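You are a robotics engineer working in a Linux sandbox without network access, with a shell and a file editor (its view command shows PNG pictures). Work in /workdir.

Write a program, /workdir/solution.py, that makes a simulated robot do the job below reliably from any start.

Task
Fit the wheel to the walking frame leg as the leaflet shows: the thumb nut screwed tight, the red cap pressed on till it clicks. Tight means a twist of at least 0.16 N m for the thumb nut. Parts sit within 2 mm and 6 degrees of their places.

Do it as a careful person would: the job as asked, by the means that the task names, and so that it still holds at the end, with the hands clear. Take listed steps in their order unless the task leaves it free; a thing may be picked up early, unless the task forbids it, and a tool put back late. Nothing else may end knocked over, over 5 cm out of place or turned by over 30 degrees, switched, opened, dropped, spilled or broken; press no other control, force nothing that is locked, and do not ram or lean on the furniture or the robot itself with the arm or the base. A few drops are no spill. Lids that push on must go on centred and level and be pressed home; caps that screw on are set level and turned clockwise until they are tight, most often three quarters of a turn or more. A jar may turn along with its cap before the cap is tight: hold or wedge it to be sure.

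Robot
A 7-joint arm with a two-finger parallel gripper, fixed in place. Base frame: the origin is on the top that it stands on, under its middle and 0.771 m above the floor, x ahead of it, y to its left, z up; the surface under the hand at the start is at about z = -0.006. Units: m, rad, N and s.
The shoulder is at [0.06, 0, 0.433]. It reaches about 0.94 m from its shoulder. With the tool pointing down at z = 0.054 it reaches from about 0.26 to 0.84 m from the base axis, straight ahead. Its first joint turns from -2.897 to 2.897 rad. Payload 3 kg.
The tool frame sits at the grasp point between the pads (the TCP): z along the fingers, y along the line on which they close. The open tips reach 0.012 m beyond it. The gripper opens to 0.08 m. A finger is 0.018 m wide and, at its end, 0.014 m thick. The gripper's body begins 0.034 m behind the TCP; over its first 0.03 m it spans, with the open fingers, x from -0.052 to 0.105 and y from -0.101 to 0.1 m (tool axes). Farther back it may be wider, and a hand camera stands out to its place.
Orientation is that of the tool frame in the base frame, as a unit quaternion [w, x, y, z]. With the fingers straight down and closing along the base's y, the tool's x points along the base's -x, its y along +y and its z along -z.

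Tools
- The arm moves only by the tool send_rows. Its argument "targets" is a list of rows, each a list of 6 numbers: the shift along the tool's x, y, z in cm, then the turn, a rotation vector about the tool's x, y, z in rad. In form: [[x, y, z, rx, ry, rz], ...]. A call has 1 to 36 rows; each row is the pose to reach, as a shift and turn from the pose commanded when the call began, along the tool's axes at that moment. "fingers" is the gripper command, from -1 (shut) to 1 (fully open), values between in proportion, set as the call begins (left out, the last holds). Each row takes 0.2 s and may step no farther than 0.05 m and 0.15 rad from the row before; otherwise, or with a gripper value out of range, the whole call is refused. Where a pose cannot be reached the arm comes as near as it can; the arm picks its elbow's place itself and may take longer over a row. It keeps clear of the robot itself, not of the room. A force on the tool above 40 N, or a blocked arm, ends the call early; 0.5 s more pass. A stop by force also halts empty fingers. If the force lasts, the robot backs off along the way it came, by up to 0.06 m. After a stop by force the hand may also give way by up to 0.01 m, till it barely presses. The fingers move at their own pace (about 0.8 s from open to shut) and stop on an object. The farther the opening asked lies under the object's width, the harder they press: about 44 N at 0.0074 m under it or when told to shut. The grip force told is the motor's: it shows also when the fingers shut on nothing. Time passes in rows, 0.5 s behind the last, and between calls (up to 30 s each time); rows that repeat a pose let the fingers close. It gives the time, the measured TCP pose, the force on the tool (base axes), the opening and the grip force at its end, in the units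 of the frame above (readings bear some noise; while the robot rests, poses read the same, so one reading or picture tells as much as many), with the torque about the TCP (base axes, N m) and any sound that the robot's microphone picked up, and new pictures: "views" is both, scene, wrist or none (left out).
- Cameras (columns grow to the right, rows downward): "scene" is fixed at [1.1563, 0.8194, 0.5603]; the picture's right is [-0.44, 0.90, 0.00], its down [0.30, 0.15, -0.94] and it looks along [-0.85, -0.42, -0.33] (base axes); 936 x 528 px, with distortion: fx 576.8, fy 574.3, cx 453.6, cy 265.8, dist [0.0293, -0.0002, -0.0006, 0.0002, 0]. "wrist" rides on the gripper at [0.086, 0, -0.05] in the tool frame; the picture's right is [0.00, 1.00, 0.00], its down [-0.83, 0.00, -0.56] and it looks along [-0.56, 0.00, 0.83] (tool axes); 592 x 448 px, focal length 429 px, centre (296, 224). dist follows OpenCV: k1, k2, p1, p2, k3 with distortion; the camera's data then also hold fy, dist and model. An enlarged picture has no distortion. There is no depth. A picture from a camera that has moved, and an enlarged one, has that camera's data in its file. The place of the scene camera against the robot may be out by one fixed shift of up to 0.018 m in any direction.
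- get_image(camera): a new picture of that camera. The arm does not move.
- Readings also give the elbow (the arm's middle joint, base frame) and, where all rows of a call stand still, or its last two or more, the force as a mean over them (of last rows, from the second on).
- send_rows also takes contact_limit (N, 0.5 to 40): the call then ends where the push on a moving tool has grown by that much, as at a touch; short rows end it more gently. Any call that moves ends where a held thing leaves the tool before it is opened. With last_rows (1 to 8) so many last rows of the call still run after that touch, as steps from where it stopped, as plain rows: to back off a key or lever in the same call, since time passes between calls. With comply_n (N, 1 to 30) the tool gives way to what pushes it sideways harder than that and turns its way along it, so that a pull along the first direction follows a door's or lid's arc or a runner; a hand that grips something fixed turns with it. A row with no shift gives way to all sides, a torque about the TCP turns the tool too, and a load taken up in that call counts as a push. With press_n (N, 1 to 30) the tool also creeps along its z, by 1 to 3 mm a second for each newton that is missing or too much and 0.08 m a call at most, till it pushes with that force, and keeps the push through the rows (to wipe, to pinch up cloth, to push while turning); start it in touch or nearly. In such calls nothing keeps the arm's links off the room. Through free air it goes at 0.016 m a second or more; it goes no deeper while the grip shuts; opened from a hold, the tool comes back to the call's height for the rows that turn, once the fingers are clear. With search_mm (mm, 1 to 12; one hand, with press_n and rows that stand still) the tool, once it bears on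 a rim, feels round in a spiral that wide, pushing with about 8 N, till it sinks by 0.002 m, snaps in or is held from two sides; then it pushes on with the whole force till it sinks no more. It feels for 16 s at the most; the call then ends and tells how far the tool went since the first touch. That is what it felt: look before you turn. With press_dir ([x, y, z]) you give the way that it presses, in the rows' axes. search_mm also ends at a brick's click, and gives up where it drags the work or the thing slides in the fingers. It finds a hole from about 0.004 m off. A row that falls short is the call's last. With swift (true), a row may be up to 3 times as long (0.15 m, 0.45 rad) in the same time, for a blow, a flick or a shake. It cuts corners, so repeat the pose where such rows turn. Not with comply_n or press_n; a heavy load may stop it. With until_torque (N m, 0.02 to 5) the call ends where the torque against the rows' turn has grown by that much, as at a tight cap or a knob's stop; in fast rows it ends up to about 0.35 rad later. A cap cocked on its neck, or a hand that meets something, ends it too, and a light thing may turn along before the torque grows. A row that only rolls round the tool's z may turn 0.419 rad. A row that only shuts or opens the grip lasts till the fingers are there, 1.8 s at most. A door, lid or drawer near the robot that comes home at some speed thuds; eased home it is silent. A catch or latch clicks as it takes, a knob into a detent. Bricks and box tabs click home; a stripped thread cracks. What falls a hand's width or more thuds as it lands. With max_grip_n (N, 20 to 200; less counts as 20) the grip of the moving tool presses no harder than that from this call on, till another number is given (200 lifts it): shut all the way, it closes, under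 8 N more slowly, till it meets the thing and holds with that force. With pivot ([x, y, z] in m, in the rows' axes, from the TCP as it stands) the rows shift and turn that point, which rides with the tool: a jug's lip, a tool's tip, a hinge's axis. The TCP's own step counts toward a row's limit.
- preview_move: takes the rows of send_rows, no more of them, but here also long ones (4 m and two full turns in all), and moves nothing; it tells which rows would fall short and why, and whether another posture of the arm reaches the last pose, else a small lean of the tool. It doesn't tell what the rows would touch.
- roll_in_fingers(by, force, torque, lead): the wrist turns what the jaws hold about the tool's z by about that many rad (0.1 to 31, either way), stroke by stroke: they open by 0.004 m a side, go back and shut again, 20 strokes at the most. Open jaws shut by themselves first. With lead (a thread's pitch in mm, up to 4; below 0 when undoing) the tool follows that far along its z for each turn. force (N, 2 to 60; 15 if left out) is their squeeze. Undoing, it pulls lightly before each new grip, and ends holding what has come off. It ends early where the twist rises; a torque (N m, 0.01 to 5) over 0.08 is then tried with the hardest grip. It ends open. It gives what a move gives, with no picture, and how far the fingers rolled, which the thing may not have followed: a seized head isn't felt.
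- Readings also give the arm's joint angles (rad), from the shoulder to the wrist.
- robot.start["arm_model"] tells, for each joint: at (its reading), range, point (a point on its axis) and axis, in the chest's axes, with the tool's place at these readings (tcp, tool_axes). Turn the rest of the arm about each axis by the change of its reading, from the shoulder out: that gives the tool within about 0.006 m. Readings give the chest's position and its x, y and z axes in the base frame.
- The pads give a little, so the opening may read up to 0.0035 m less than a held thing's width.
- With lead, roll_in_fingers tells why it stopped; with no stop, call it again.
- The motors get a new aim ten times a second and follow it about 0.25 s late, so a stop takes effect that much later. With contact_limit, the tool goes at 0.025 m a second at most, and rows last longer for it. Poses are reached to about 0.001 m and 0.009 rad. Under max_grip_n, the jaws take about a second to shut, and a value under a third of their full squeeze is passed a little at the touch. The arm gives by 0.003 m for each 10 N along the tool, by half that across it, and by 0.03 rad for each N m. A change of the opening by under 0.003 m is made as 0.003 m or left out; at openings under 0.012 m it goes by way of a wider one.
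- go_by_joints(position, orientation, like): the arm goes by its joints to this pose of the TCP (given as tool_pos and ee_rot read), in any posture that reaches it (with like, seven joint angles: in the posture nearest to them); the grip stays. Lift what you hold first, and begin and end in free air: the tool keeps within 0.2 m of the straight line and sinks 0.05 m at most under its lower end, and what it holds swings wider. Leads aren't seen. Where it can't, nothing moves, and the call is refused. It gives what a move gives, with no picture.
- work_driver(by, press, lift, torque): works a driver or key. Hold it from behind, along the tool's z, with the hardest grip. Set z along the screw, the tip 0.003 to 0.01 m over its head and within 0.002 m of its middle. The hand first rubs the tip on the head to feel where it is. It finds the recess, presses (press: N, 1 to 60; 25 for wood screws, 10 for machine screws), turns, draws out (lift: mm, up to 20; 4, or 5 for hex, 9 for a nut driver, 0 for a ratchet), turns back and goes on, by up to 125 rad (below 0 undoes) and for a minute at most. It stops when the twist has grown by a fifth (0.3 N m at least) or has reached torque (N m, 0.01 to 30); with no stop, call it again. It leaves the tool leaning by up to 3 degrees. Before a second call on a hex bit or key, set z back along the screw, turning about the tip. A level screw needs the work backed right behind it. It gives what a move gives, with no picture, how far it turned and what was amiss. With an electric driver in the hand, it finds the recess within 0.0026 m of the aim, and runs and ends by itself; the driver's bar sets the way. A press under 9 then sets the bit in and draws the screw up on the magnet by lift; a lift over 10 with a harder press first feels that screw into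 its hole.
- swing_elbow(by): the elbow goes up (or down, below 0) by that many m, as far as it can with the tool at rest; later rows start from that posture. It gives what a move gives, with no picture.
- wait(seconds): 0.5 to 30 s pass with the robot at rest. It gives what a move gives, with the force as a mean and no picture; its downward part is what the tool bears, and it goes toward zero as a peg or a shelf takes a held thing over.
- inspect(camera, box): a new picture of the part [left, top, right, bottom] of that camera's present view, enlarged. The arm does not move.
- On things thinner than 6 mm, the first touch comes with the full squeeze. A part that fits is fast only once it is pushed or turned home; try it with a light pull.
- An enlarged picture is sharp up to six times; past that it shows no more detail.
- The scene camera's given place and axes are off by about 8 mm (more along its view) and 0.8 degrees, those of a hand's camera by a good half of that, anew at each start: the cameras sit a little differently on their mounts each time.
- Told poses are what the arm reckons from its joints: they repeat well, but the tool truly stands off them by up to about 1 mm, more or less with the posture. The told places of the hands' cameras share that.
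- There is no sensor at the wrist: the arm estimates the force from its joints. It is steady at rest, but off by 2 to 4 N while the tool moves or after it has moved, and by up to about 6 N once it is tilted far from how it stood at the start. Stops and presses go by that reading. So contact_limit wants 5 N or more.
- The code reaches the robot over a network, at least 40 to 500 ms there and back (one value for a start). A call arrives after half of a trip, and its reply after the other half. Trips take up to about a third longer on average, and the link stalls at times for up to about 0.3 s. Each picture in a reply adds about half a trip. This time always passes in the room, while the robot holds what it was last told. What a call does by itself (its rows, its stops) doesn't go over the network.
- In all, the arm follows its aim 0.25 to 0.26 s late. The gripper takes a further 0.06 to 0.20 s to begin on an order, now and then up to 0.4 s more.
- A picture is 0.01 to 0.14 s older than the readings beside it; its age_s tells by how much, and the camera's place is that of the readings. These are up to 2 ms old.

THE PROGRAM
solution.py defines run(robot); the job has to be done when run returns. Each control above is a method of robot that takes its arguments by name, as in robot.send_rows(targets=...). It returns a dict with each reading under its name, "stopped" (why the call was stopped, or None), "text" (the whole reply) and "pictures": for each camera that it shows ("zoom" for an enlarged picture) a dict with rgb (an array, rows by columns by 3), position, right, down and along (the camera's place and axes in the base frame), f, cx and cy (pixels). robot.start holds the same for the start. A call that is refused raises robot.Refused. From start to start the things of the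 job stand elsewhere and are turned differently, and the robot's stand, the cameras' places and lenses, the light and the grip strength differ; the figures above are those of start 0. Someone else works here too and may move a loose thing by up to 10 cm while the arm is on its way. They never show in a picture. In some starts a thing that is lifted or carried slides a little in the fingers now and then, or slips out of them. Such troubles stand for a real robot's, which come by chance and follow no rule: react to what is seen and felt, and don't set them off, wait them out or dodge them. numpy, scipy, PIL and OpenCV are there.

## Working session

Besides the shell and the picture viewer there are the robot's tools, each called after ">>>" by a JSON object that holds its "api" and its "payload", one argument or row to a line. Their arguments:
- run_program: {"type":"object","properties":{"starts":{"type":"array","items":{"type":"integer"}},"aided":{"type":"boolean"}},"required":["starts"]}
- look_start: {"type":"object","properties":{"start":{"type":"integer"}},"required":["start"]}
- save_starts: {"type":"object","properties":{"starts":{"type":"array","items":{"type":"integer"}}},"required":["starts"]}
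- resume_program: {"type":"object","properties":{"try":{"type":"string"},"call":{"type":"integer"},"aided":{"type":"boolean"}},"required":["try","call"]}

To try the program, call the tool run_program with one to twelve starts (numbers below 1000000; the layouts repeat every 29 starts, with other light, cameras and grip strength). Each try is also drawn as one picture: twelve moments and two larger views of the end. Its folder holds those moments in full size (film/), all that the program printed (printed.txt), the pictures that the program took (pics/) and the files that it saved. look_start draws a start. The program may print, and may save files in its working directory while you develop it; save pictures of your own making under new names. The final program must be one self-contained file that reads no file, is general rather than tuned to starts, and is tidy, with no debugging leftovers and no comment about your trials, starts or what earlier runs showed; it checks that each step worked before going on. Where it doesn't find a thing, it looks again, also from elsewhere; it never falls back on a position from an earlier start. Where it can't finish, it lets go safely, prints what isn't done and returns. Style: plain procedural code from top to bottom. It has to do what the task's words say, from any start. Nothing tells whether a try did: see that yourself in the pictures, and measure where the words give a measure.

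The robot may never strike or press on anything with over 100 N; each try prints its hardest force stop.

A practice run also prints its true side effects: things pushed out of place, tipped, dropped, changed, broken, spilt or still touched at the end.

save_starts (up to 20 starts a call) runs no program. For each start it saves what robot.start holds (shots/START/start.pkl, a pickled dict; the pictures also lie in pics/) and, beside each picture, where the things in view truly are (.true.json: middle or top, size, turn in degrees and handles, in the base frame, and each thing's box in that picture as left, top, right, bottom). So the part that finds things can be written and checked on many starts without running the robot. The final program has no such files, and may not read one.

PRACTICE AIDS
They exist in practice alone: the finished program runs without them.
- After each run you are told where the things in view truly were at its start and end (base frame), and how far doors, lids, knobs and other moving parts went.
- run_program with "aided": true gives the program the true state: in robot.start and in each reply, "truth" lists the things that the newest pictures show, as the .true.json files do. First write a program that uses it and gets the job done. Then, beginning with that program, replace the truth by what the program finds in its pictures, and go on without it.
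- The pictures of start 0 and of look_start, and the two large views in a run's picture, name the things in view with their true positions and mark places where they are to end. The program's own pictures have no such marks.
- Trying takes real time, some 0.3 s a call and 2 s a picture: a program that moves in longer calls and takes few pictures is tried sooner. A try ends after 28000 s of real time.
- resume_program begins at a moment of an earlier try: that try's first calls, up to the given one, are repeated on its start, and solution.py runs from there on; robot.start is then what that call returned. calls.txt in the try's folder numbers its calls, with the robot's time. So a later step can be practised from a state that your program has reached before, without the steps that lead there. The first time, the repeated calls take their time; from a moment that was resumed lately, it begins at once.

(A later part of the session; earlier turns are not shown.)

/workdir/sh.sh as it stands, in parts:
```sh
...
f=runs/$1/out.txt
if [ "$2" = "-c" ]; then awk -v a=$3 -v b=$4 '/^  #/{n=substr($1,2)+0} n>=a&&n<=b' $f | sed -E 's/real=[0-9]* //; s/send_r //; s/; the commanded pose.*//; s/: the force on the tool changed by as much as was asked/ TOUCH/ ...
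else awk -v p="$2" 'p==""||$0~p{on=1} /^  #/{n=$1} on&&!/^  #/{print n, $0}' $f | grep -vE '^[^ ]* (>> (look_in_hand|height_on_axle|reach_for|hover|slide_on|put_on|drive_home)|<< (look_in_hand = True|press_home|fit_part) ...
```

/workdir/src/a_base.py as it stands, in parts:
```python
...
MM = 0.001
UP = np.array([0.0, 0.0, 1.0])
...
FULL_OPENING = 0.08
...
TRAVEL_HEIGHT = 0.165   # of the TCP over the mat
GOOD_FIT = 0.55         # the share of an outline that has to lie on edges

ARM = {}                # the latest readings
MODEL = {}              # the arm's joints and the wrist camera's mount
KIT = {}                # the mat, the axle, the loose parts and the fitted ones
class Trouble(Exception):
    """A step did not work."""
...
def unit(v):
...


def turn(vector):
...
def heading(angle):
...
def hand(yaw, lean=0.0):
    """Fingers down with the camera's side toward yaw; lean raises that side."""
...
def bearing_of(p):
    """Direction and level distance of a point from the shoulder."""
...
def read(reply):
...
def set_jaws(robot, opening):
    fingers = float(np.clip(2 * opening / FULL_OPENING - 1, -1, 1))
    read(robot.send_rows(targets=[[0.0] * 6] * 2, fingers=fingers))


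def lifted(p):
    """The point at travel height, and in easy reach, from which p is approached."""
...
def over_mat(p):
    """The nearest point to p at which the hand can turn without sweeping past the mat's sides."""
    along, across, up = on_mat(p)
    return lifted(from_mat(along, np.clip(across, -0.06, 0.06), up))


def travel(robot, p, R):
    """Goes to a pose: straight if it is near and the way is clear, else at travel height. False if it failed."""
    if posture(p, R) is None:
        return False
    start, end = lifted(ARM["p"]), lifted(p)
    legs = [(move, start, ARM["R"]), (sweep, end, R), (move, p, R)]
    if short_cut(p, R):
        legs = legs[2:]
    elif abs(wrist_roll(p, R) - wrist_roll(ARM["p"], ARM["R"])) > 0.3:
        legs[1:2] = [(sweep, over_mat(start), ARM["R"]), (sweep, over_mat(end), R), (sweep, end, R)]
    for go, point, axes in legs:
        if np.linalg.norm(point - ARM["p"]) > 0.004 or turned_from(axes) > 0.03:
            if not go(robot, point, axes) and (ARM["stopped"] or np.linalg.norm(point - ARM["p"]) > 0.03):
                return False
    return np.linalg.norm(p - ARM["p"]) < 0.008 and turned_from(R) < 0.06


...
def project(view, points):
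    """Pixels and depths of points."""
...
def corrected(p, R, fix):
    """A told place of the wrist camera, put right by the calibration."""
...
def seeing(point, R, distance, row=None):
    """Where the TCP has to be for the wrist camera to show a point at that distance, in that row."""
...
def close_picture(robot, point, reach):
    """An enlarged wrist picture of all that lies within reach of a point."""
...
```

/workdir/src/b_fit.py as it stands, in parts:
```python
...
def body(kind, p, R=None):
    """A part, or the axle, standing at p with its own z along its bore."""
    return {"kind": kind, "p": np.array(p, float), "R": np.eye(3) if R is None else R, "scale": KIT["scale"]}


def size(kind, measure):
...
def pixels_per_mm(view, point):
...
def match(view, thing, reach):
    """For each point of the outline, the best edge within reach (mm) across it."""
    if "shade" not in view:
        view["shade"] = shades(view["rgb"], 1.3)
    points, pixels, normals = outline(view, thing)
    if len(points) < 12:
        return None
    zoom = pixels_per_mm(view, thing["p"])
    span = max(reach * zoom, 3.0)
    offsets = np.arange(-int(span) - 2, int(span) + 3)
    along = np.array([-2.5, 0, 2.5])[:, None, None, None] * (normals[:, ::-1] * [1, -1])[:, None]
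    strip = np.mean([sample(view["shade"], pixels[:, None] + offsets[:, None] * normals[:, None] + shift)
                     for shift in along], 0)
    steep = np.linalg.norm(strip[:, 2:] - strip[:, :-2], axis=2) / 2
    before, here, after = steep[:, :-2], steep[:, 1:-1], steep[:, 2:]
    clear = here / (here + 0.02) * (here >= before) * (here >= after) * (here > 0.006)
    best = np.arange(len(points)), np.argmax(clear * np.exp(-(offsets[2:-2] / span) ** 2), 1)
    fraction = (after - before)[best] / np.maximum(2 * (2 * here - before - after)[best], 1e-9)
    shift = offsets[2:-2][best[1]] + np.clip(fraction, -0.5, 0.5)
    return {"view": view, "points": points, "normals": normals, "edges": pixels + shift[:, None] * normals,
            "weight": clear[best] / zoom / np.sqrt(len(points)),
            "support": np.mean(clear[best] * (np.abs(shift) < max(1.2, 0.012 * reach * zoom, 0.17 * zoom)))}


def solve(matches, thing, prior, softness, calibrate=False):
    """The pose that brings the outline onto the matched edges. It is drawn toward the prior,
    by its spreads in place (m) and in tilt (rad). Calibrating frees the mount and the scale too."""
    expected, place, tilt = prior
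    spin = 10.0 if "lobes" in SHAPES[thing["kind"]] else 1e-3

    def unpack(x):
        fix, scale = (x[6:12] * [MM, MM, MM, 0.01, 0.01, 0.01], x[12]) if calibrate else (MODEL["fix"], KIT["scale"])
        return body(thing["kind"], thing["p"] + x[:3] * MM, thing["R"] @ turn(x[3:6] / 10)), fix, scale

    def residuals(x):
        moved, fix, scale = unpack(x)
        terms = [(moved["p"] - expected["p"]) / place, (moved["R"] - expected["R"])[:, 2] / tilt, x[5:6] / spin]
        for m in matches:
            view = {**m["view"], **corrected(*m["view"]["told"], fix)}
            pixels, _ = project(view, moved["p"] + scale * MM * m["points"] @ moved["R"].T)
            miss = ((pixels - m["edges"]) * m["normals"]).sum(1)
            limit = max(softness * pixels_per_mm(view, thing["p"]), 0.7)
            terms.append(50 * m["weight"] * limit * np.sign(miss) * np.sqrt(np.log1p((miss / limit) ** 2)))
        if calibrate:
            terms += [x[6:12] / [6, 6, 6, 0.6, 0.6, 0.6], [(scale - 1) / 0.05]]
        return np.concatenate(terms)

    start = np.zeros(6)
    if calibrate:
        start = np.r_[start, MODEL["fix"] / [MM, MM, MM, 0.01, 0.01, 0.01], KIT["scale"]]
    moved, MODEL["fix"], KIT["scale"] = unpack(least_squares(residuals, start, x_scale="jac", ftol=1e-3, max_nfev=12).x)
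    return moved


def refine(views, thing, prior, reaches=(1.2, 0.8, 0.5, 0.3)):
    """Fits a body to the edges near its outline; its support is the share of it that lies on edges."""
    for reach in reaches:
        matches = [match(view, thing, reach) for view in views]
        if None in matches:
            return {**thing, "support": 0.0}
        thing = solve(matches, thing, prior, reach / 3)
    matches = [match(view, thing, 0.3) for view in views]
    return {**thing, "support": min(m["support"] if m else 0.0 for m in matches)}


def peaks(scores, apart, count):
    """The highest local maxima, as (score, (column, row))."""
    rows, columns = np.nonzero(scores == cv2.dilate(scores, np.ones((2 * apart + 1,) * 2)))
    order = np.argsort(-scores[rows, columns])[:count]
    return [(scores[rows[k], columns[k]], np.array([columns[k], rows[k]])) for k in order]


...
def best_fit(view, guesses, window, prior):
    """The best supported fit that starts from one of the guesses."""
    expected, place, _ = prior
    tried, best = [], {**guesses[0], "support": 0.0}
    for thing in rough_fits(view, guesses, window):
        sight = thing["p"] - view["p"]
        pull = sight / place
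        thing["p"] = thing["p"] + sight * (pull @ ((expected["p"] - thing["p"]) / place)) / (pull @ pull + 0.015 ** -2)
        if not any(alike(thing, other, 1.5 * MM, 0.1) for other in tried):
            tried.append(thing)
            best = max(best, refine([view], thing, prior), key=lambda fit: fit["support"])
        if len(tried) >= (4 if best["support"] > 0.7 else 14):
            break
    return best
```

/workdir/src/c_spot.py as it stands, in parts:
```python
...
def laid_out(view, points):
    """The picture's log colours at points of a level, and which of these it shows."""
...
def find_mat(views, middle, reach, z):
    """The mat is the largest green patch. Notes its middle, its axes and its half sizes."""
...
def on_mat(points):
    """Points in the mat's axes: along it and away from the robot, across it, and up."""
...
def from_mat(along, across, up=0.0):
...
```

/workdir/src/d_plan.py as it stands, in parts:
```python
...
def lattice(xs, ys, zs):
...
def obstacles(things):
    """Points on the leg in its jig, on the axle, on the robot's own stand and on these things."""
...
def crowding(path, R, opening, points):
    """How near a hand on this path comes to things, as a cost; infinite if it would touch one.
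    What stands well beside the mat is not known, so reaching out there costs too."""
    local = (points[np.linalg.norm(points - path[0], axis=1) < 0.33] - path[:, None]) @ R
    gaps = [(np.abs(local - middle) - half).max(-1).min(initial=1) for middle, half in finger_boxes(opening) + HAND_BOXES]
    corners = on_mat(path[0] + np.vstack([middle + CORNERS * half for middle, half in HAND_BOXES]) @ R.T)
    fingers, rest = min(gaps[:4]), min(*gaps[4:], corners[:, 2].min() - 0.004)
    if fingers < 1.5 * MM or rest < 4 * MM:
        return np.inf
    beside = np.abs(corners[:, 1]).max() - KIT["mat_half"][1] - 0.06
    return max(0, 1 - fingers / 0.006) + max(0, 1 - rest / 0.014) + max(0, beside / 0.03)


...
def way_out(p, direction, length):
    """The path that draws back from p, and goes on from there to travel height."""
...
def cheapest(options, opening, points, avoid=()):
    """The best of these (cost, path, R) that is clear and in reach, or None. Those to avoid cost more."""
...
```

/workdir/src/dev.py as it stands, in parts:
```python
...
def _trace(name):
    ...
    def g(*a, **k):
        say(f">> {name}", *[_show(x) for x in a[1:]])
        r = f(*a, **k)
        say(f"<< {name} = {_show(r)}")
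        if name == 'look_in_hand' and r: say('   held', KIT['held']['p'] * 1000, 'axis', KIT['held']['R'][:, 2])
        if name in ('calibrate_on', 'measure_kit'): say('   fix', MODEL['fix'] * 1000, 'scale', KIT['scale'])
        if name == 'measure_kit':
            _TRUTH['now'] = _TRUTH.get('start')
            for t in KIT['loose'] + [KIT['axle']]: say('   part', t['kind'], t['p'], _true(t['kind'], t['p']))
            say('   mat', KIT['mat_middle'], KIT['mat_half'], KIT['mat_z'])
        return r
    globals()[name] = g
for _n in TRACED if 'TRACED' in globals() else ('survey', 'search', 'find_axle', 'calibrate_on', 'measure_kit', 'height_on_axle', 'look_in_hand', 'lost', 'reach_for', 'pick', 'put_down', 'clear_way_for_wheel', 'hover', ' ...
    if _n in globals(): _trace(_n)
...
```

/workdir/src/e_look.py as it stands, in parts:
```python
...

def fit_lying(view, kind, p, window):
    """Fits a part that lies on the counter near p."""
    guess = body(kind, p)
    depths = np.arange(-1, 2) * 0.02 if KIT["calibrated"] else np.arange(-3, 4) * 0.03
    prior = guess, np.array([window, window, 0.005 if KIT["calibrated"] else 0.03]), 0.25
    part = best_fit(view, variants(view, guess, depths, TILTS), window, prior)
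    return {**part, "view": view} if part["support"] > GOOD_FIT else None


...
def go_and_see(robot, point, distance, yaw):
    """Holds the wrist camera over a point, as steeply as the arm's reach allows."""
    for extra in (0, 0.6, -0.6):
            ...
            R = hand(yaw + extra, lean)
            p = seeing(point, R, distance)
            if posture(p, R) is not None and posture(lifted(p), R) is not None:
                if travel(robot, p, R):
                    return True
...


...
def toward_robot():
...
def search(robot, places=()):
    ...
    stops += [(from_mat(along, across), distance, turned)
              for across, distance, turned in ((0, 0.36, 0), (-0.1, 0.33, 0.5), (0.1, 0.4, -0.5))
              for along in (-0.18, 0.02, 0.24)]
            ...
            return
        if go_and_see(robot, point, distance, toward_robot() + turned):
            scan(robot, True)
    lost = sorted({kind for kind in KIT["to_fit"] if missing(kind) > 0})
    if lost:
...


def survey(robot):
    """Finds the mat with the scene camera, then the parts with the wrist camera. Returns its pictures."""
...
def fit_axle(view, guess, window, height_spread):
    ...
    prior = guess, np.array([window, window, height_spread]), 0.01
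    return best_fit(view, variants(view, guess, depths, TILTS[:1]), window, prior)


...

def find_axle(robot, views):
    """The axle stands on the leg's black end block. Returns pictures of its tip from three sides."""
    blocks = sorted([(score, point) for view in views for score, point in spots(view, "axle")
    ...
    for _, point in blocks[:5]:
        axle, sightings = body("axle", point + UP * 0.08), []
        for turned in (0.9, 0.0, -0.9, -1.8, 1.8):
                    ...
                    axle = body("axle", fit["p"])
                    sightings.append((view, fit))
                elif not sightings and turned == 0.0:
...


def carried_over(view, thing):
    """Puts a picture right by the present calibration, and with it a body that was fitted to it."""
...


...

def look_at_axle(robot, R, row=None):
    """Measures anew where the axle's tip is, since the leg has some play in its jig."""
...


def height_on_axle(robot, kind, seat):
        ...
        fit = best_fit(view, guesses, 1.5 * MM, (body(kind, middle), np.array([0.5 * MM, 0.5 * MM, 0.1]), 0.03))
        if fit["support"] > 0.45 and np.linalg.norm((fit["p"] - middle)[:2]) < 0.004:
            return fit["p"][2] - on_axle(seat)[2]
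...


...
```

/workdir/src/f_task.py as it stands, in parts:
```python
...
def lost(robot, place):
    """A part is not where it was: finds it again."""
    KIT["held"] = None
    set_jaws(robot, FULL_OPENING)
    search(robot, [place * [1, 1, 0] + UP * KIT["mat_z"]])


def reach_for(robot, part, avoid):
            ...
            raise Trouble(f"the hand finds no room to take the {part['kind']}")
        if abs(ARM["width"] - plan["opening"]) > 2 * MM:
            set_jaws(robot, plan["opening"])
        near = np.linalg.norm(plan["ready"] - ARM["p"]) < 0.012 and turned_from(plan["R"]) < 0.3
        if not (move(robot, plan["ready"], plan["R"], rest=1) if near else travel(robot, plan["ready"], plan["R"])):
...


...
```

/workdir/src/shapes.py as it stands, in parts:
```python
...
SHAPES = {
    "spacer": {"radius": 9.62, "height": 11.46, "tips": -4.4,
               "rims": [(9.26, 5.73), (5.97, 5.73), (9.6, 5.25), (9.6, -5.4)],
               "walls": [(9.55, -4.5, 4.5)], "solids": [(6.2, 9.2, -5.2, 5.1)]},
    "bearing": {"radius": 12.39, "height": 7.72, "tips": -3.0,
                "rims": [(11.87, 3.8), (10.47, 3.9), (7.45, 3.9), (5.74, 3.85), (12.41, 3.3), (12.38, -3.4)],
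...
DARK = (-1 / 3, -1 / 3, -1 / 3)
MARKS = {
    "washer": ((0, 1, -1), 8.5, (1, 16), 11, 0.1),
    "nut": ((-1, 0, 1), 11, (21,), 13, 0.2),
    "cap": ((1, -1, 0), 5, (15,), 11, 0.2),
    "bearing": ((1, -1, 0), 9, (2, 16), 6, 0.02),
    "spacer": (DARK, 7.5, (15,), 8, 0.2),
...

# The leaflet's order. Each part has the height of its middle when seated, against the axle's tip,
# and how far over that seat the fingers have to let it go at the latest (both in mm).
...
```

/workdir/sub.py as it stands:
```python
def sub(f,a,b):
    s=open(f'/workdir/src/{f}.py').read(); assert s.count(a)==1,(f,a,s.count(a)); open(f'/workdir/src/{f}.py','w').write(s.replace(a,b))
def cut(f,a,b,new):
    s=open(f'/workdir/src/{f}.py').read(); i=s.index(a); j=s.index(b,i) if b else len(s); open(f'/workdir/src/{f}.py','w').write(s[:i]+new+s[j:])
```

View /tmp/s.png

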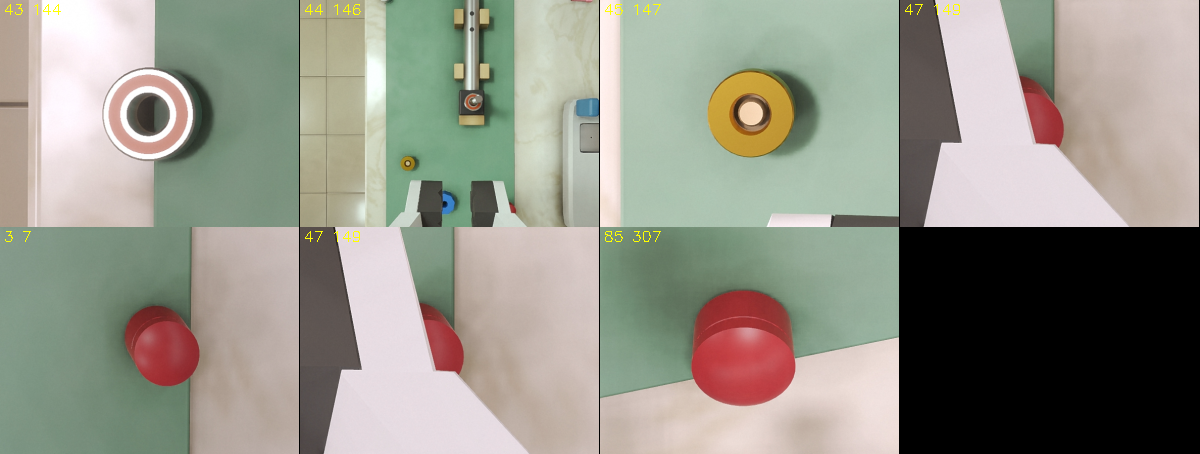

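```bash
cd /workdir && cp -r src /tmp/src_015 && cat > /tmp/e.py <<'E'
exec(open('/workdir/sub.py').read())
sub('b_fit',''' if R is None else R, "scale": KIT["scale"]}''',''' if R is None else R}''')
cut('b_fit','def solve(','def refine(','''def solve(view, matched, thing, prior, softness):
    """The pose that brings the outline onto the matched edges. It is drawn toward the prior,
    by its spreads in place (m) and in tilt (rad)."""
    expected, place, tilt = prior
    spin = 10.0 if "lobes" in SHAPES[thing["kind"]] else 1e-3
    limit = max(softness * pixels_per_mm(view, thing["p"]), 0.7)

    def shifted(x):
        return body(thing["kind"], thing["p"] + x[:3] * MM, thing["R"] @ turn(x[3:] / 10))

    def residuals(x):
        moved = shifted(x)
        pixels, _ = project(view, moved["p"] + KIT["scale"] * MM * matched["points"] @ moved["R"].T)
        miss = ((pixels - matched["edges"]) * matched["normals"]).sum(1)
        return np.r_[(moved["p"] - expected["p"]) / place, (moved["R"] - expected["R"])[:, 2] / tilt, x[5] / spin,
                     50 * matched["weight"] * limit * np.sign(miss) * np.sqrt(np.log1p((miss / limit) ** 2))]

    return shifted(least_squares(residuals, np.zeros(6), x_scale="jac", ftol=1e-3, max_nfev=12).x)


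''')
cut('b_fit','def refine(','def peaks(','''def refine(view, thing, prior):
    """Fits a body to the edges near its outline; its support is the share of it that lies on edges."""
    for reach in (1.2, 0.8, 0.5, 0.3):
        matched = match(view, thing, reach)
        if matched:
            thing = solve(view, matched, thing, prior, reach / 3)
    matched = match(view, thing, 0.3)
    return {**thing, "support": matched["support"] if matched else 0.0}


''')
sub('b_fit','refine([view], thing, prior)','refine(view, thing, prior)')
sub('b_fit','''{"view": view, "points"''','''{"points"''')
sub('b_fit','''            break
    return best''','''            break
    return {**best, "sighting": (view["told"], (best["p"] - view["p"]) @ view["R"] / KIT["scale"])}''')
sub('b_fit','''"""The best supported fit that starts from one of the guesses."""''','''"""The best supported fit that starts from one of the guesses. Its sighting is what the picture tells
    whatever the calibration: the camera's told place, and the body's place before it at a scale of one."""''')
cut('e_look','def carried_over(','def look_at_axle(','''def placed(fit, fix, scale):
    """Where a fitted body is by this calibration, and the line of sight to it."""
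    told, local = fit["sighting"]
    view = corrected(*told, fix)
    return view["p"] + scale * view["R"] @ local, view["R"] @ local


def calibrate(groups):
    """Finds the camera's mount and the kit's scale at which the fits of each group, all of one body, agree.
    Returns the places of these bodies, or None if they stay far apart."""
    def residuals(x):
        terms = [x[:6] / 0.006, (x[6:7] - 1) / 0.04]
        for group, place in zip(groups, x[7:].reshape(-1, 3)):
            for p, sight in [placed(fit, x[:6], x[6]) for fit in group]:
                terms += [np.cross(p - place, unit(sight)) / (0.4 * MM), [(p - place) @ sight / (sight @ sight) / 0.007]]
        return np.concatenate(terms)

    start = np.r_[np.zeros(6), 1, np.ravel([group[0]["p"] for group in groups])]
    result = least_squares(residuals, start, loss="soft_l1", f_scale=2, x_scale="jac")
    if np.sqrt(np.mean(result.fun ** 2)) > 1.5:
        return None
    MODEL["fix"], KIT["scale"] = result.x[:6], result.x[6]
    return result.x[7:].reshape(-1, 3)


def see_all_round(robot, part):
    """Fits of one part from six poses of the hand."""
    toward = bearing_of(part["p"])[0] + np.pi
    points, fits = obstacles(KIT["loose"]), []
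    for turned, lean, offset in ((1.5, 0.0, (0, 0, 90)), (1.5, 0.3, (40, 80, 160)), (0.0, 0.45, (-10, 0, 90)),
                                 (0.0, -0.15, (30, -70, 150)), (-1.5, 0.0, (0, 0, 90)), (-1.5, 0.3, (40, -30, 110))):
        options = []
        for more_turn, more_lean, back in lattice([-0.4, 0, 0.4], [-0.3, -0.15, 0, 0.15], [0, 20, 40]):
            R = hand(toward + turned + more_turn, lean + more_lean)
            p = part["p"] - R @ (np.array(offset) + UP * back) * MM
            options.append((abs(more_turn) + 2 * abs(more_lean) + back / 40, way_out(p, UP, 0.01), R))
        plan = cheapest(options, FULL_OPENING, np.vstack([points, points + UP * 0.015]))
        if plan and plan["cost"] < RISKY and travel(robot, plan["p"], plan["R"]):
            read(robot.wait(seconds=0.5))
            view = close_picture(robot, part["p"], size(part["kind"], "radius") + 0.018)
            fit = fit_lying(view, part["kind"], part["p"], 0.018)
            if fit:
                fits.append(fit)
                part = fit
    return fits


def measure_kit(robot):
    """Finds everything, calibrates the wrist camera, and puts all the places right by it."""
    views = survey(robot)
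    tips = find_axle(robot, views)
    KIT["mat_z"] = KIT["axle"]["p"][2] - size("axle", "height")
    small = [part for part in KIT["loose"] if part["kind"] != "wheel"]
    for part in sorted(small, key=lambda part: (part["kind"] != "washer", abs(on_mat(part["p"])[1]))):
        fits = see_all_round(robot, part)
        places = calibrate([tips, fits + [part]]) if len(fits) >= 5 else None
        if places is not None:
            break
    else:
        raise Trouble("the wrist camera could not be calibrated")
    KIT.update(calibrated=True, axle=body("axle", places[0]), mat_z=places[0][2] - size("axle", "height"))
    for part in KIT["loose"]:
        part["p"] = placed(part, MODEL["fix"], KIT["scale"])[0]
    for view in views:
        view.update(corrected(*view["told"], MODEL["fix"]))
    find_mat(views, KIT["mat_middle"], 0.5, KIT["mat_z"])


''')
sub('e_look','Returns pictures of its tip from three sides.','Returns fits of its tip from three sides.')
s=open('/workdir/src/e_look.py').read()
i=s.index('def find_axle'); j=s.index('def placed')
s=s[:i]+s[i:j].replace('sightings.append((view, fit))','fits.append(fit)').replace('sightings','fits')+s[j:]
open('/workdir/src/e_look.py','w').write(s)
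# colour
sub('e_look','''    return {**part, "view": view} if part["support"] > GOOD_FIT else None''','''    return part if part["support"] > GOOD_FIT and right_colour(view, part) else None''')
sub('e_look','''def fit_lying(''','''def right_colour(view, part):
    mix, ring = MARKS[part["kind"]][:2]
    face = heading(np.arange(24) * np.pi / 12) * ring * MM + UP * size(part["kind"], "height") / 2
    colour = np.median(laid_out(view, part["p"] + face[None] @ part["R"].T)[0][0], 0)
    return np.ptp(colour) < 0.4 if mix == DARK else colour @ mix > LEAST_TINT[part["kind"]]


def fit_lying(''')
sub('shapes','''# The leaflet's order.''','''LEAST_TINT = {"washer": 0.35, "nut": 0.25, "cap": 0.42, "bearing": 0.05}

# The leaflet's order.''')
sub('shapes','}\n\nLEAST_TINT','}\nLEAST_TINT')
# beside the mat
sub('a_base','''GOOD_FIT = 0.55 ''','''RISKY = 10.0            # the cost of a pose that reaches far out beside the mat
GOOD_FIT = 0.55 ''')
sub('d_plan','max(0, beside / 0.03)','max(0, beside / 0.03) + RISKY * (beside > 0.03)')
sub('e_look','''            p = seeing(point, R, distance)
''','''            p = seeing(over_mat(point), R, distance)
''')
sub('a_base','''    return lifted(from_mat(along, np.clip(across, -0.06, 0.06), up))''','''    return from_mat(along, np.clip(across, -0.06, 0.06), up)''')
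sub('a_base','''[(sweep, over_mat(start), ARM["R"]), (sweep, over_mat(end), R), (sweep, end, R)]''','''[(sweep, lifted(over_mat(start)), ARM["R"]), (sweep, lifted(over_mat(end)), R), (sweep, end, R)]''')
sub('e_look','(-0.1, 0.33, 0.5), (0.1, 0.4, -0.5)','(-0.06, 0.33, 0.5), (0.06, 0.42, -0.5)')
sub('e_look','''        if go_and_see(robot, point, distance, toward_robot() + turned):
''','''        if go_and_see(robot, point, distance, toward_robot() + turned):
            set_jaws(robot, FULL_OPENING)
''')
sub('f_task','''    KIT["held"] = None
    set_jaws(robot, FULL_OPENING)
''','''    KIT["held"] = None
''')
sub('a_base','''    read(robot.send_rows(targets=[[0.0] * 6] * 2, fingers=fingers))''','''    if abs(ARM["width"] - opening) > 1.5 * MM:
        read(robot.send_rows(targets=[[0.0] * 6] * 2, fingers=fingers))''')
sub('f_task','''        if abs(ARM["width"] - plan["opening"]) > 2 * MM:
            set_jaws(robot, plan["opening"])
''','''        set_jaws(robot, plan["opening"])
''')
sub('e_look','''if fit["support"] > 0.45 and np.linalg.norm((fit["p"] - middle)''','''if fit["support"] > 0.38 and np.linalg.norm((fit["p"] - middle)''')
sub('dev',"'calibrate_on', 'measure_kit'): say","'measure_kit',): say")
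sub('dev',"'calibrate_on', 'measure_kit', 'height","'see_all_round', 'calibrate', 'measure_kit', 'height")
E
python3 /tmp/e.py; grep -n "def slide_on" -A22 src/f_task.py >/dev/null; for r in 015_start6 015_start9 015_start13; do grep -A7 '>> slide_on -63' runs/$r/out.txt | sed -E 's/<put_on_axle//; s/<fit_part//; s/Mz.* w / w /; s/real=[0-9]*//' | cut -c1-150;  grep -B3 '>> slide_on -63' runs/$r/out.txt | grep held; grep 'part axle' runs/$r/out.txt; done
```

```text
>> slide_on -63.7 3
  #116 send_r move<feel<slide_on t=143.1  [0.4154, 0.151, 0.1156] F [-2.2, -0.4, 1.0]  w 0.0227 {'contact_limit': 6} stopped in row 3: the force on th
  #117 send_r move<feel<slide_on t=144.1  [0.4152, 0.151, 0.1149] F [-2.3, -1.2, 0.3]  w 0.0227 {'contact_limit': 6} stopped in row 2: the force on th
  #118 send_r move<push<slide_on t=144.9  [0.4153, 0.1511, 0.1147] F [-4.2, -3.2, 6.3]  w 0.0227 {'contact_limit': 32.0} 
  #119 send_r move<push<slide_on t=145.7  [0.4153, 0.1509, 0.1137] F [-5.1, -3.8, 10.1]  w 0.0227 {'contact_limit': 26.0} 
  #120 send_r move<push<slide_on t=146.7  [0.4156, 0.1511, 0.1123] F [-7.3, -3.9, 17.7]  w 0.0227 {'contact_limit': 22.2} 
  #121 send_r move<push<slide_on t=147.7  [0.4156, 0.1508, 0.1089] F [-6.0, -4.5, 19.9]  w 0.0227 {'contact_limit': 14.6} 
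  #122 send_r move<push<slide_on t=148.6  [0.4154, 0.1508, 0.103] F [-4.7, -3.7, 19.5]  w 0.0227 {'contact_limit': 12.4} 
   held [-0.5875  0.1162  8.6287] axis [ 0.0066 -0.002  -1.    ]
   part axle [0.4153 0.151  0.1046] err [-0.4, 1.0, 0.6] truetilt 0
FIT pic 92 fit_axle<look_at_axle<fit_part axle sup 0.88 p [0.4142 0.1502 0.1047] tilt 0.1 d [-0.2, 0.4, 0.1] err [-0.4, 1.2, 0.7] truetilt 0 cpu 0.0
>> slide_on -63.7 3
  #107 send_r move<feel<slide_on t=176.9  [0.0936, 0.5187, 0.1162] F [0.3, 0.6, 0.9]  w 0.0234 {'contact_limit': 6} stopped in row 4: the force on the
  #108 send_r move<feel<slide_on t=178.3  [0.0937, 0.5189, 0.1155] F [0.1, -0.3, 0.1]  w 0.0234 {'contact_limit': 6} stopped in row 2: the force on th
  #109 send_r move<push<slide_on t=179.4  [0.0937, 0.5192, 0.1154] F [-0.2, -2.3, 5.9]  w 0.0234 {'contact_limit': 32.0} 
  #110 send_r move<push<slide_on t=180.6  [0.0938, 0.5198, 0.1147] F [0.5, -2.8, 9.3]  w 0.0234 {'contact_limit': 26.2} 
  #111 send_r move<push<slide_on t=182.0  [0.094, 0.5204, 0.1139] F [1.7, -3.8, 14.7]  w 0.0235 {'contact_limit': 22.8} 
  #112 send_r move<push<slide_on t=183.4  [0.0937, 0.52, 0.1116] F [3.0, 0.0, 15.2]  w 0.0235 {'contact_limit': 17.4} 
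  #113 send_r move<push<slide_on t=184.8  [0.0931, 0.5201, 0.1066] F [2.5, 0.4, 15.1]  w 0.0235 {'contact_limit': 16.9} 
   part axle [0.0942 0.5193 0.1055] err [-0.6, 0.3, -0.5] truetilt 0
FIT pic 89 fit_axle<look_at_axle<fit_part axle sup 0.88 p [0.0945 0.5187 0.1055] tilt 0.1 d [-0.1, -0.0, 0.1] err [-0.3, 0.7, -0.5] truetilt 0 cpu 0.0
>> slide_on -63.7 3
  #101 send_r move<feel<slide_on t=145.7  [0.4439, 0.0385, 0.111] F [-1.2, 0.0, -0.8]  w 0.0229 {'contact_limit': 6} stopped in row 4: the force on th
  #102 send_r move<feel<slide_on t=147.0  [0.4445, 0.0389, 0.1102] F [-2.4, 0.1, 7.1]  w 0.0229 {'contact_limit': 6} stopped in row 2: the force on th
  #103 send_r move<feel<slide_on t=148.1  [0.4444, 0.0389, 0.1102] F [-0.1, 1.0, -0.2]  w 0.0229 {'contact_limit': 6} stopped in row 2: the force on t
  #104 send_r move<push<slide_on t=149.1  [0.4444, 0.0389, 0.1102] F [-2.0, 0.1, 6.5]  w 0.0229 {'contact_limit': 32.0} 
  #105 send_r move<push<slide_on t=150.1  [0.4447, 0.039, 0.11] F [-4.0, -0.8, 15.0]  w 0.0229 {'contact_limit': 25.3} 
  #106 send_r move<push<slide_on t=151.1  [0.4451, 0.0391, 0.1082] F [-3.2, -0.1, 18.0]  w 0.0229 {'contact_limit': 16.8} 
  #107 send_r move<push<slide_on t=152.2  [0.4453, 0.0388, 0.1054] F [-2.9, -1.1, 21.5]  w 0.0229 {'contact_limit': 13.8} 
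   part axle [0.4442 0.0396 0.1002] err [-0.2, -0.9, 0.2] truetilt 0
FIT pic 102 fit_axle<look_at_axle<fit_part axle sup 0.88 p [0.4424 0.0399 0.1002] tilt 0.1 d [-0.5, -0.1, 0.0] err [-1.1, -0.6, 0.2] truetilt 0 cpu 0.0
```

```bash
cd /workdir && cat build.sh && wc -l src/*.py && cat src/a_base.py
```

```text
#!/bin/bash
# ./build.sh [dev] [extra.py]
cd /workdir
python3 - "$@" <<'P'
import sys
r=lambda f:open(f'src/{f}.py').read()
a=r('a_base'); k=a.index('\nARM = {}')
s=a[:k]+r('shapes')+a[k:]+''.join(r(f) for f in ('b_fit','c_spot','d_plan','e_look','f_task'))
for f in sys.argv[:0:-1]: s+='\n'+r(f)
open('solution.py','w').write(s); compile(s,'s','exec'); print(s.count('\n'),'lines')
P
  312 src/a_base.py
  204 src/b_fit.py
   70 src/c_spot.py
  180 src/d_plan.py
   92 src/dev.py
  253 src/e_look.py
  287 src/f_task.py
   50 src/shapes.py
   34 src/x_collect.py
   20 src/x_probe.py
 1502 total
"""Fits the wheel to the walking frame leg.

The leaflet's order is spacer, bearing, wheel, bearing, washer, thumb nut, cap.
The scene camera finds the mat, the wrist camera does all the measuring: it is
first calibrated on one of the parts, and from then on the outlines of the parts
and of the axle are fitted to enlarged pictures, on the mat, in the fingers and
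on the axle. Lengths are in metres and in the base frame unless marked as mm.
"""
import cv2
import numpy as np
from scipy.optimize import least_squares
from scipy.spatial.transform import Rotation

MM = 0.001
UP = np.array([0.0, 0.0, 1.0])

TIP = 0.012             # the fingertips, beyond the TCP
PALM = 0.034            # the gripper's body, behind the TCP
FULL_OPENING = 0.08
GIVE = 0.0003           # of the arm, for each newton along the tool
MAT_THICKNESS = 0.004
TRAVEL_HEIGHT = 0.165   # of the TCP over the mat
RISKY = 10.0            # the cost of a pose that reaches far out beside the mat
GOOD_FIT = 0.55         # the share of an outline that has to lie on edges

ARM = {}                # the latest readings
MODEL = {}              # the arm's joints and the wrist camera's mount
KIT = {}                # the mat, the axle, the loose parts and the fitted ones


class Trouble(Exception):
    """A step did not work."""


# ---------------------------------------------------------------- geometry

def unit(v):
    return v / np.maximum(np.linalg.norm(v, axis=-1, keepdims=True), 1e-12)


def turn(vector):
    return Rotation.from_rotvec(vector).as_matrix()


def rotvec(matrix):
    return Rotation.from_matrix(matrix).as_rotvec()


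def heading(angle):
    return np.stack([np.cos(angle), np.sin(angle), np.zeros_like(angle)], -1)


def angle_between(a, b):
    return float(np.arccos(np.clip(unit(a) @ unit(b), -1, 1)))


def swing(a, b):
    """The shortest rotation that takes direction a to direction b."""
    return turn(unit(np.cross(a, b)) * angle_between(a, b))


def hand(yaw, lean=0.0):
    """Fingers down with the camera's side toward yaw; lean raises that side."""
    x = heading(yaw)
    return np.column_stack([x, np.cross(-UP, x), -UP]) @ turn([0, lean, 0])


def yaw_of(R):
    return np.arctan2(R[0, 1], -R[1, 1])


def bearing_of(p):
    """Direction and level distance of a point from the shoulder."""
    d = p - MODEL["shoulder"]
    return np.arctan2(d[1], d[0]), np.hypot(d[0], d[1])


def wrist_roll(p, R):
    """The last joint's angle for this pose, within its range."""
    middle = MODEL["range"][6].mean()
    return (bearing_of(p)[0] - yaw_of(R) - middle) % (2 * np.pi) - np.pi + middle


# -------------------------------------------------------------- kinematics

def forward(q):
    """TCP, tool axes and Jacobian at these joint angles."""
    R, t = np.eye(3), MODEL["chest"]
    axes, points = [], []
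    turns = turn(MODEL["axis"] * (q - MODEL["at"])[:, None])
    for axis, point, T in zip(MODEL["axis"], MODEL["point"], turns):
        axes.append(R @ axis)
        points.append(R @ point + t)
        t, R = t + R @ (point - T @ point), R @ T
    tcp, axes = R @ MODEL["tcp"] + t, np.array(axes)
    jacobian = np.vstack([np.cross(axes, tcp - np.array(points)).T, axes.T])
    return tcp, R @ MODEL["tool_axes"].T, jacobian


def posture(p, R):
    """Elbow-up joint angles for a pose, or None if it is not comfortably in reach."""
    q = np.array([bearing_of(p)[0], 0.5, 0.0, 2.2, 0.0, 0.44, wrist_roll(p, R)])
    freedom = np.array([1, 1, 0.5, 1, 0.4, 1, 1])
    for _ in range(40):
        tcp, axes, jacobian = forward(q)
        error = np.r_[p - tcp, rotvec(R @ axes.T)]
        if np.abs(error).max() < 5e-4:
            low, high = MODEL["range"].T
            inside = np.all((q > low + 0.05) & (q < high - 0.04))
            return q if inside and q[3] > 0.75 and abs(q[2]) < 0.8 and abs(q[4]) < 1.2 else None
        A = jacobian * freedom
        step = freedom * (A.T @ np.linalg.solve(A @ A.T + 1e-4 * np.eye(6), error))
        q = q + step * min(1.0, 0.4 / np.abs(step).max())
    return None


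# ------------------------------------------------------------------ motion

def read(reply):
    w, x, y, z = reply["ee_rot"]
    ARM.update(p=np.array(reply["tool_pos"]), R=Rotation.from_quat([x, y, z, w]).as_matrix(),
               q=np.array(reply["joint angles"]), width=reply["grip_width"],
               twist=reply["moment"][2], force=np.array(reply["contact_force"]),
               stopped=reply["stopped"], text=reply["text"])
    ARM["heard"] = ARM.get("heard", "") + reply["text"].partition("heard:")[2].partition("\n")[0]
    return reply


def turned_from(R):
    return np.linalg.norm(rotvec(ARM["R"].T @ R))


def line(p0, R0, p1, R1, step):
    """Poses along a straight line; the hand turns the way that the wrist allows."""
    yaws = [bearing_of(p)[0] + np.pi - wrist_roll(p, R) for p, R in ((p0, R0), (p1, R1))]
    leans = [rotvec(hand(yaw).T @ R) for yaw, R in zip(yaws, (R0, R1))]
    sweep = abs(yaws[1] - yaws[0]) + np.linalg.norm(leans[1] - leans[0])
    count = int(max(1, np.ceil(np.linalg.norm(p1 - p0) / step), np.ceil(sweep / 0.13)))
    return [(p0 + (p1 - p0) * k,
             hand(yaws[0] + (yaws[1] - yaws[0]) * k) @ turn(leans[0] + (leans[1] - leans[0]) * k))
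            for k in np.arange(1, count + 1) / count]


def as_rows(poses):
    return [np.r_[100 * ARM["R"].T @ (p - ARM["p"]), rotvec(ARM["R"].T @ R)].tolist()
            for p, R in poses]


def move(robot, p, R=None, step=0.03, rest=0, **options):
    """Moves in a straight line. False if the move was stopped or fell short."""
    R = ARM["R"] if R is None else R
    for _ in range(12):
        poses = line(ARM["p"], ARM["R"], p, R, step)
        last = len(poses) <= 20
        read(robot.send_rows(targets=as_rows(poses + poses[-1:] * rest if last else poses[:18]),
                             **options))
        if ARM["stopped"] or "out of reach" in ARM["text"]:
            return False
        if last:
            return True
    return False


def settle(robot, p, R, within=0.5 * MM):
    """Takes out what is left of a move's error across the vertical."""
    for _ in range(3):
        if np.linalg.norm((p - ARM["p"]) * [1, 1, 0.3]) > within or turned_from(R) > 25 * within:
            move(robot, p, R, rest=1)


def feel(robot, p, limit, R=None):
    """Moves slowly toward p. False if a push of that many newtons keeps the tool from getting there."""
    for _ in range(4):
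        before, width = ARM["p"], ARM["width"]
        if move(robot, p, R, step=0.004, contact_limit=limit):
            return True
        if np.linalg.norm(ARM["p"] - before) < MM or ARM["width"] < width - 0.004:
            break
    return np.linalg.norm(p - ARM["p"]) < 0.7 * MM


def push(robot, p, R, force):
    """Pushes straight down: to p, to that force or to a snap. Short steps take out the arm's give."""
    rest, heard, slid, strain = ARM["force"][2], ARM["heard"], 0.0, np.zeros(3)
    for _ in range(40):
        height, room = ARM["p"][2], force - (ARM["force"][2] - rest)
        if room < 1 or height - p[2] < 0.7 * MM or ARM["heard"].count("snap") > heard.count("snap"):
            break
        depth = min(slid + np.clip(room * GIVE, MM, 2.5 * MM), 0.006)
        aim = np.r_[p[:2], max(p[2], height - depth)]
        if not move(robot, aim, R, step=0.003, contact_limit=float(max(room + 2, 6))):
            return
        slid, strain = max(height - ARM["p"][2], 0), strain + aim - ARM["p"]
    move(robot, ARM["p"] - strain, step=0.004)


def set_jaws(robot, opening):
    fingers = float(np.clip(2 * opening / FULL_OPENING - 1, -1, 1))
    if abs(ARM["width"] - opening) > 1.5 * MM:
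        read(robot.send_rows(targets=[[0.0] * 6] * 2, fingers=fingers))


def lifted(p):
    """The point at travel height, and in easy reach, from which p is approached."""
    angle, distance = bearing_of(p)
    level = MODEL["shoulder"] * [1, 1, 0] + heading(angle) * np.clip(distance, 0.36, 0.76)
    return level + UP * max(p[2], KIT["mat_z"] + TRAVEL_HEIGHT)


def sweep(robot, p, R):
    """A move through free air. Long ones go by the joints, which keeps the elbow up and the wrist round."""
    q = posture(p, R)
    if q is None or np.abs(q - ARM["q"]).max() < 0.35:
        return move(robot, p, R, step=0.035)
    x, y, z, w = Rotation.from_matrix(R).as_quat()
    try:
        read(robot.go_by_joints(position=p.tolist(), orientation=[w, x, y, z], like=q.tolist()))
    except robot.Refused:
        return move(robot, p, R, step=0.035)
    return not ARM["stopped"]


def over_mat(p):
    """The nearest point to p at which the hand can turn without sweeping past the mat's sides."""
    along, across, up = on_mat(p)
    return from_mat(along, np.clip(across, -0.06, 0.06), up)


def travel(robot, p, R):
    """Goes to a pose: straight if it is near and the way is clear, else at travel height. False if it failed."""
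    if posture(p, R) is None:
        return False
    start, end = lifted(ARM["p"]), lifted(p)
    legs = [(move, start, ARM["R"]), (sweep, end, R), (move, p, R)]
    if short_cut(p, R):
        legs = legs[2:]
    elif abs(wrist_roll(p, R) - wrist_roll(ARM["p"], ARM["R"])) > 0.3:
        legs[1:2] = [(sweep, lifted(over_mat(start)), ARM["R"]), (sweep, lifted(over_mat(end)), R), (sweep, end, R)]
    for go, point, axes in legs:
        if np.linalg.norm(point - ARM["p"]) > 0.004 or turned_from(axes) > 0.03:
            if not go(robot, point, axes) and (ARM["stopped"] or np.linalg.norm(point - ARM["p"]) > 0.03):
                return False
    return np.linalg.norm(p - ARM["p"]) < 0.008 and turned_from(R) < 0.06


def wake(robot):
    read(robot.start)
    MODEL.update({key: np.array(value, float) for key, value in robot.start["arm_model"].items()})
    MODEL["chest"] = np.array(robot.start["chest position"])
    MODEL["shoulder"] = MODEL["chest"] + MODEL["point"][1]
    wrist = robot.start["pictures"]["wrist"]
    told = np.column_stack([wrist["right"], wrist["down"], wrist["along"]])
    MODEL.update(mount_R=ARM["R"].T @ told, mount_p=ARM["R"].T @ (wrist["position"] - ARM["p"]),
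                 lens={key: wrist[key] for key in ("f", "cx", "cy")}, frame=wrist["rgb"].shape[1::-1],
                 fix=np.zeros(6))


# ----------------------------------------------------------------- cameras

def project(view, points):
    """Pixels and depths of points."""
    local = (points - view["p"]) @ view["R"]
    depth = np.maximum(local[..., 2], 1e-4)
    return local[..., :2] / depth[..., None] * view["f"] + [view["cx"], view["cy"]], depth


def ray(view, pixel):
    return unit(view["R"] @ [pixel[0] - view["cx"], pixel[1] - view["cy"], view["f"]])


def on_level(view, pixel, z):
    direction = ray(view, pixel)
    return view["p"] + direction * (z - view["p"][2]) / min(direction[2], -1e-3)


def corrected(p, R, fix):
    """A told place of the wrist camera, put right by the calibration."""
    return {"p": p + R @ fix[:3], "R": R @ turn(fix[3:])}


def wrist_view(p, R):
    """The wrist camera as it would stand with the tool in this pose."""
    return {**MODEL["lens"], **corrected(p + R @ MODEL["mount_p"], R @ MODEL["mount_R"], MODEL["fix"])}


def seeing(point, R, distance, row=None):
    """Where the TCP has to be for the wrist camera to show a point at that distance, in that row."""
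    view = wrist_view(np.zeros(3), R)
    return point - view["p"] - distance * ray(view, (view["cx"], view["cy"] if row is None else row))


def as_view(picture):
    told = np.column_stack([picture["right"], picture["down"], picture["along"]])
    told = picture["position"], Rotation.from_matrix(told).as_matrix()
    return {"rgb": picture["rgb"], "f": picture["f"], "cx": picture["cx"] - 0.5, "cy": picture["cy"] - 0.5,
            "told": told, "tool": (ARM["p"], ARM["R"], ARM["width"]), **corrected(*told, MODEL["fix"])}


def wide_picture(robot):
    return as_view(robot.get_image(camera="wrist")["pictures"]["wrist"])


def close_picture(robot, point, reach):
    """An enlarged wrist picture of all that lies within reach of a point."""
    width, height = MODEL["frame"]
    pixel, depth = project(wrist_view(ARM["p"], ARM["R"]), point)
    half = np.clip(reach * MODEL["lens"]["f"] / depth, height / 12, height / 2) * np.array([width / height, 1])
    pixel = np.clip(pixel, half, [width, height] - half)
    box = np.clip(np.r_[pixel - half, pixel + half].round(), 0, [width, height] * 2)
    return as_view(robot.inspect(camera="wrist", box=box.astype(int).tolist())["pictures"]["zoom"])
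```

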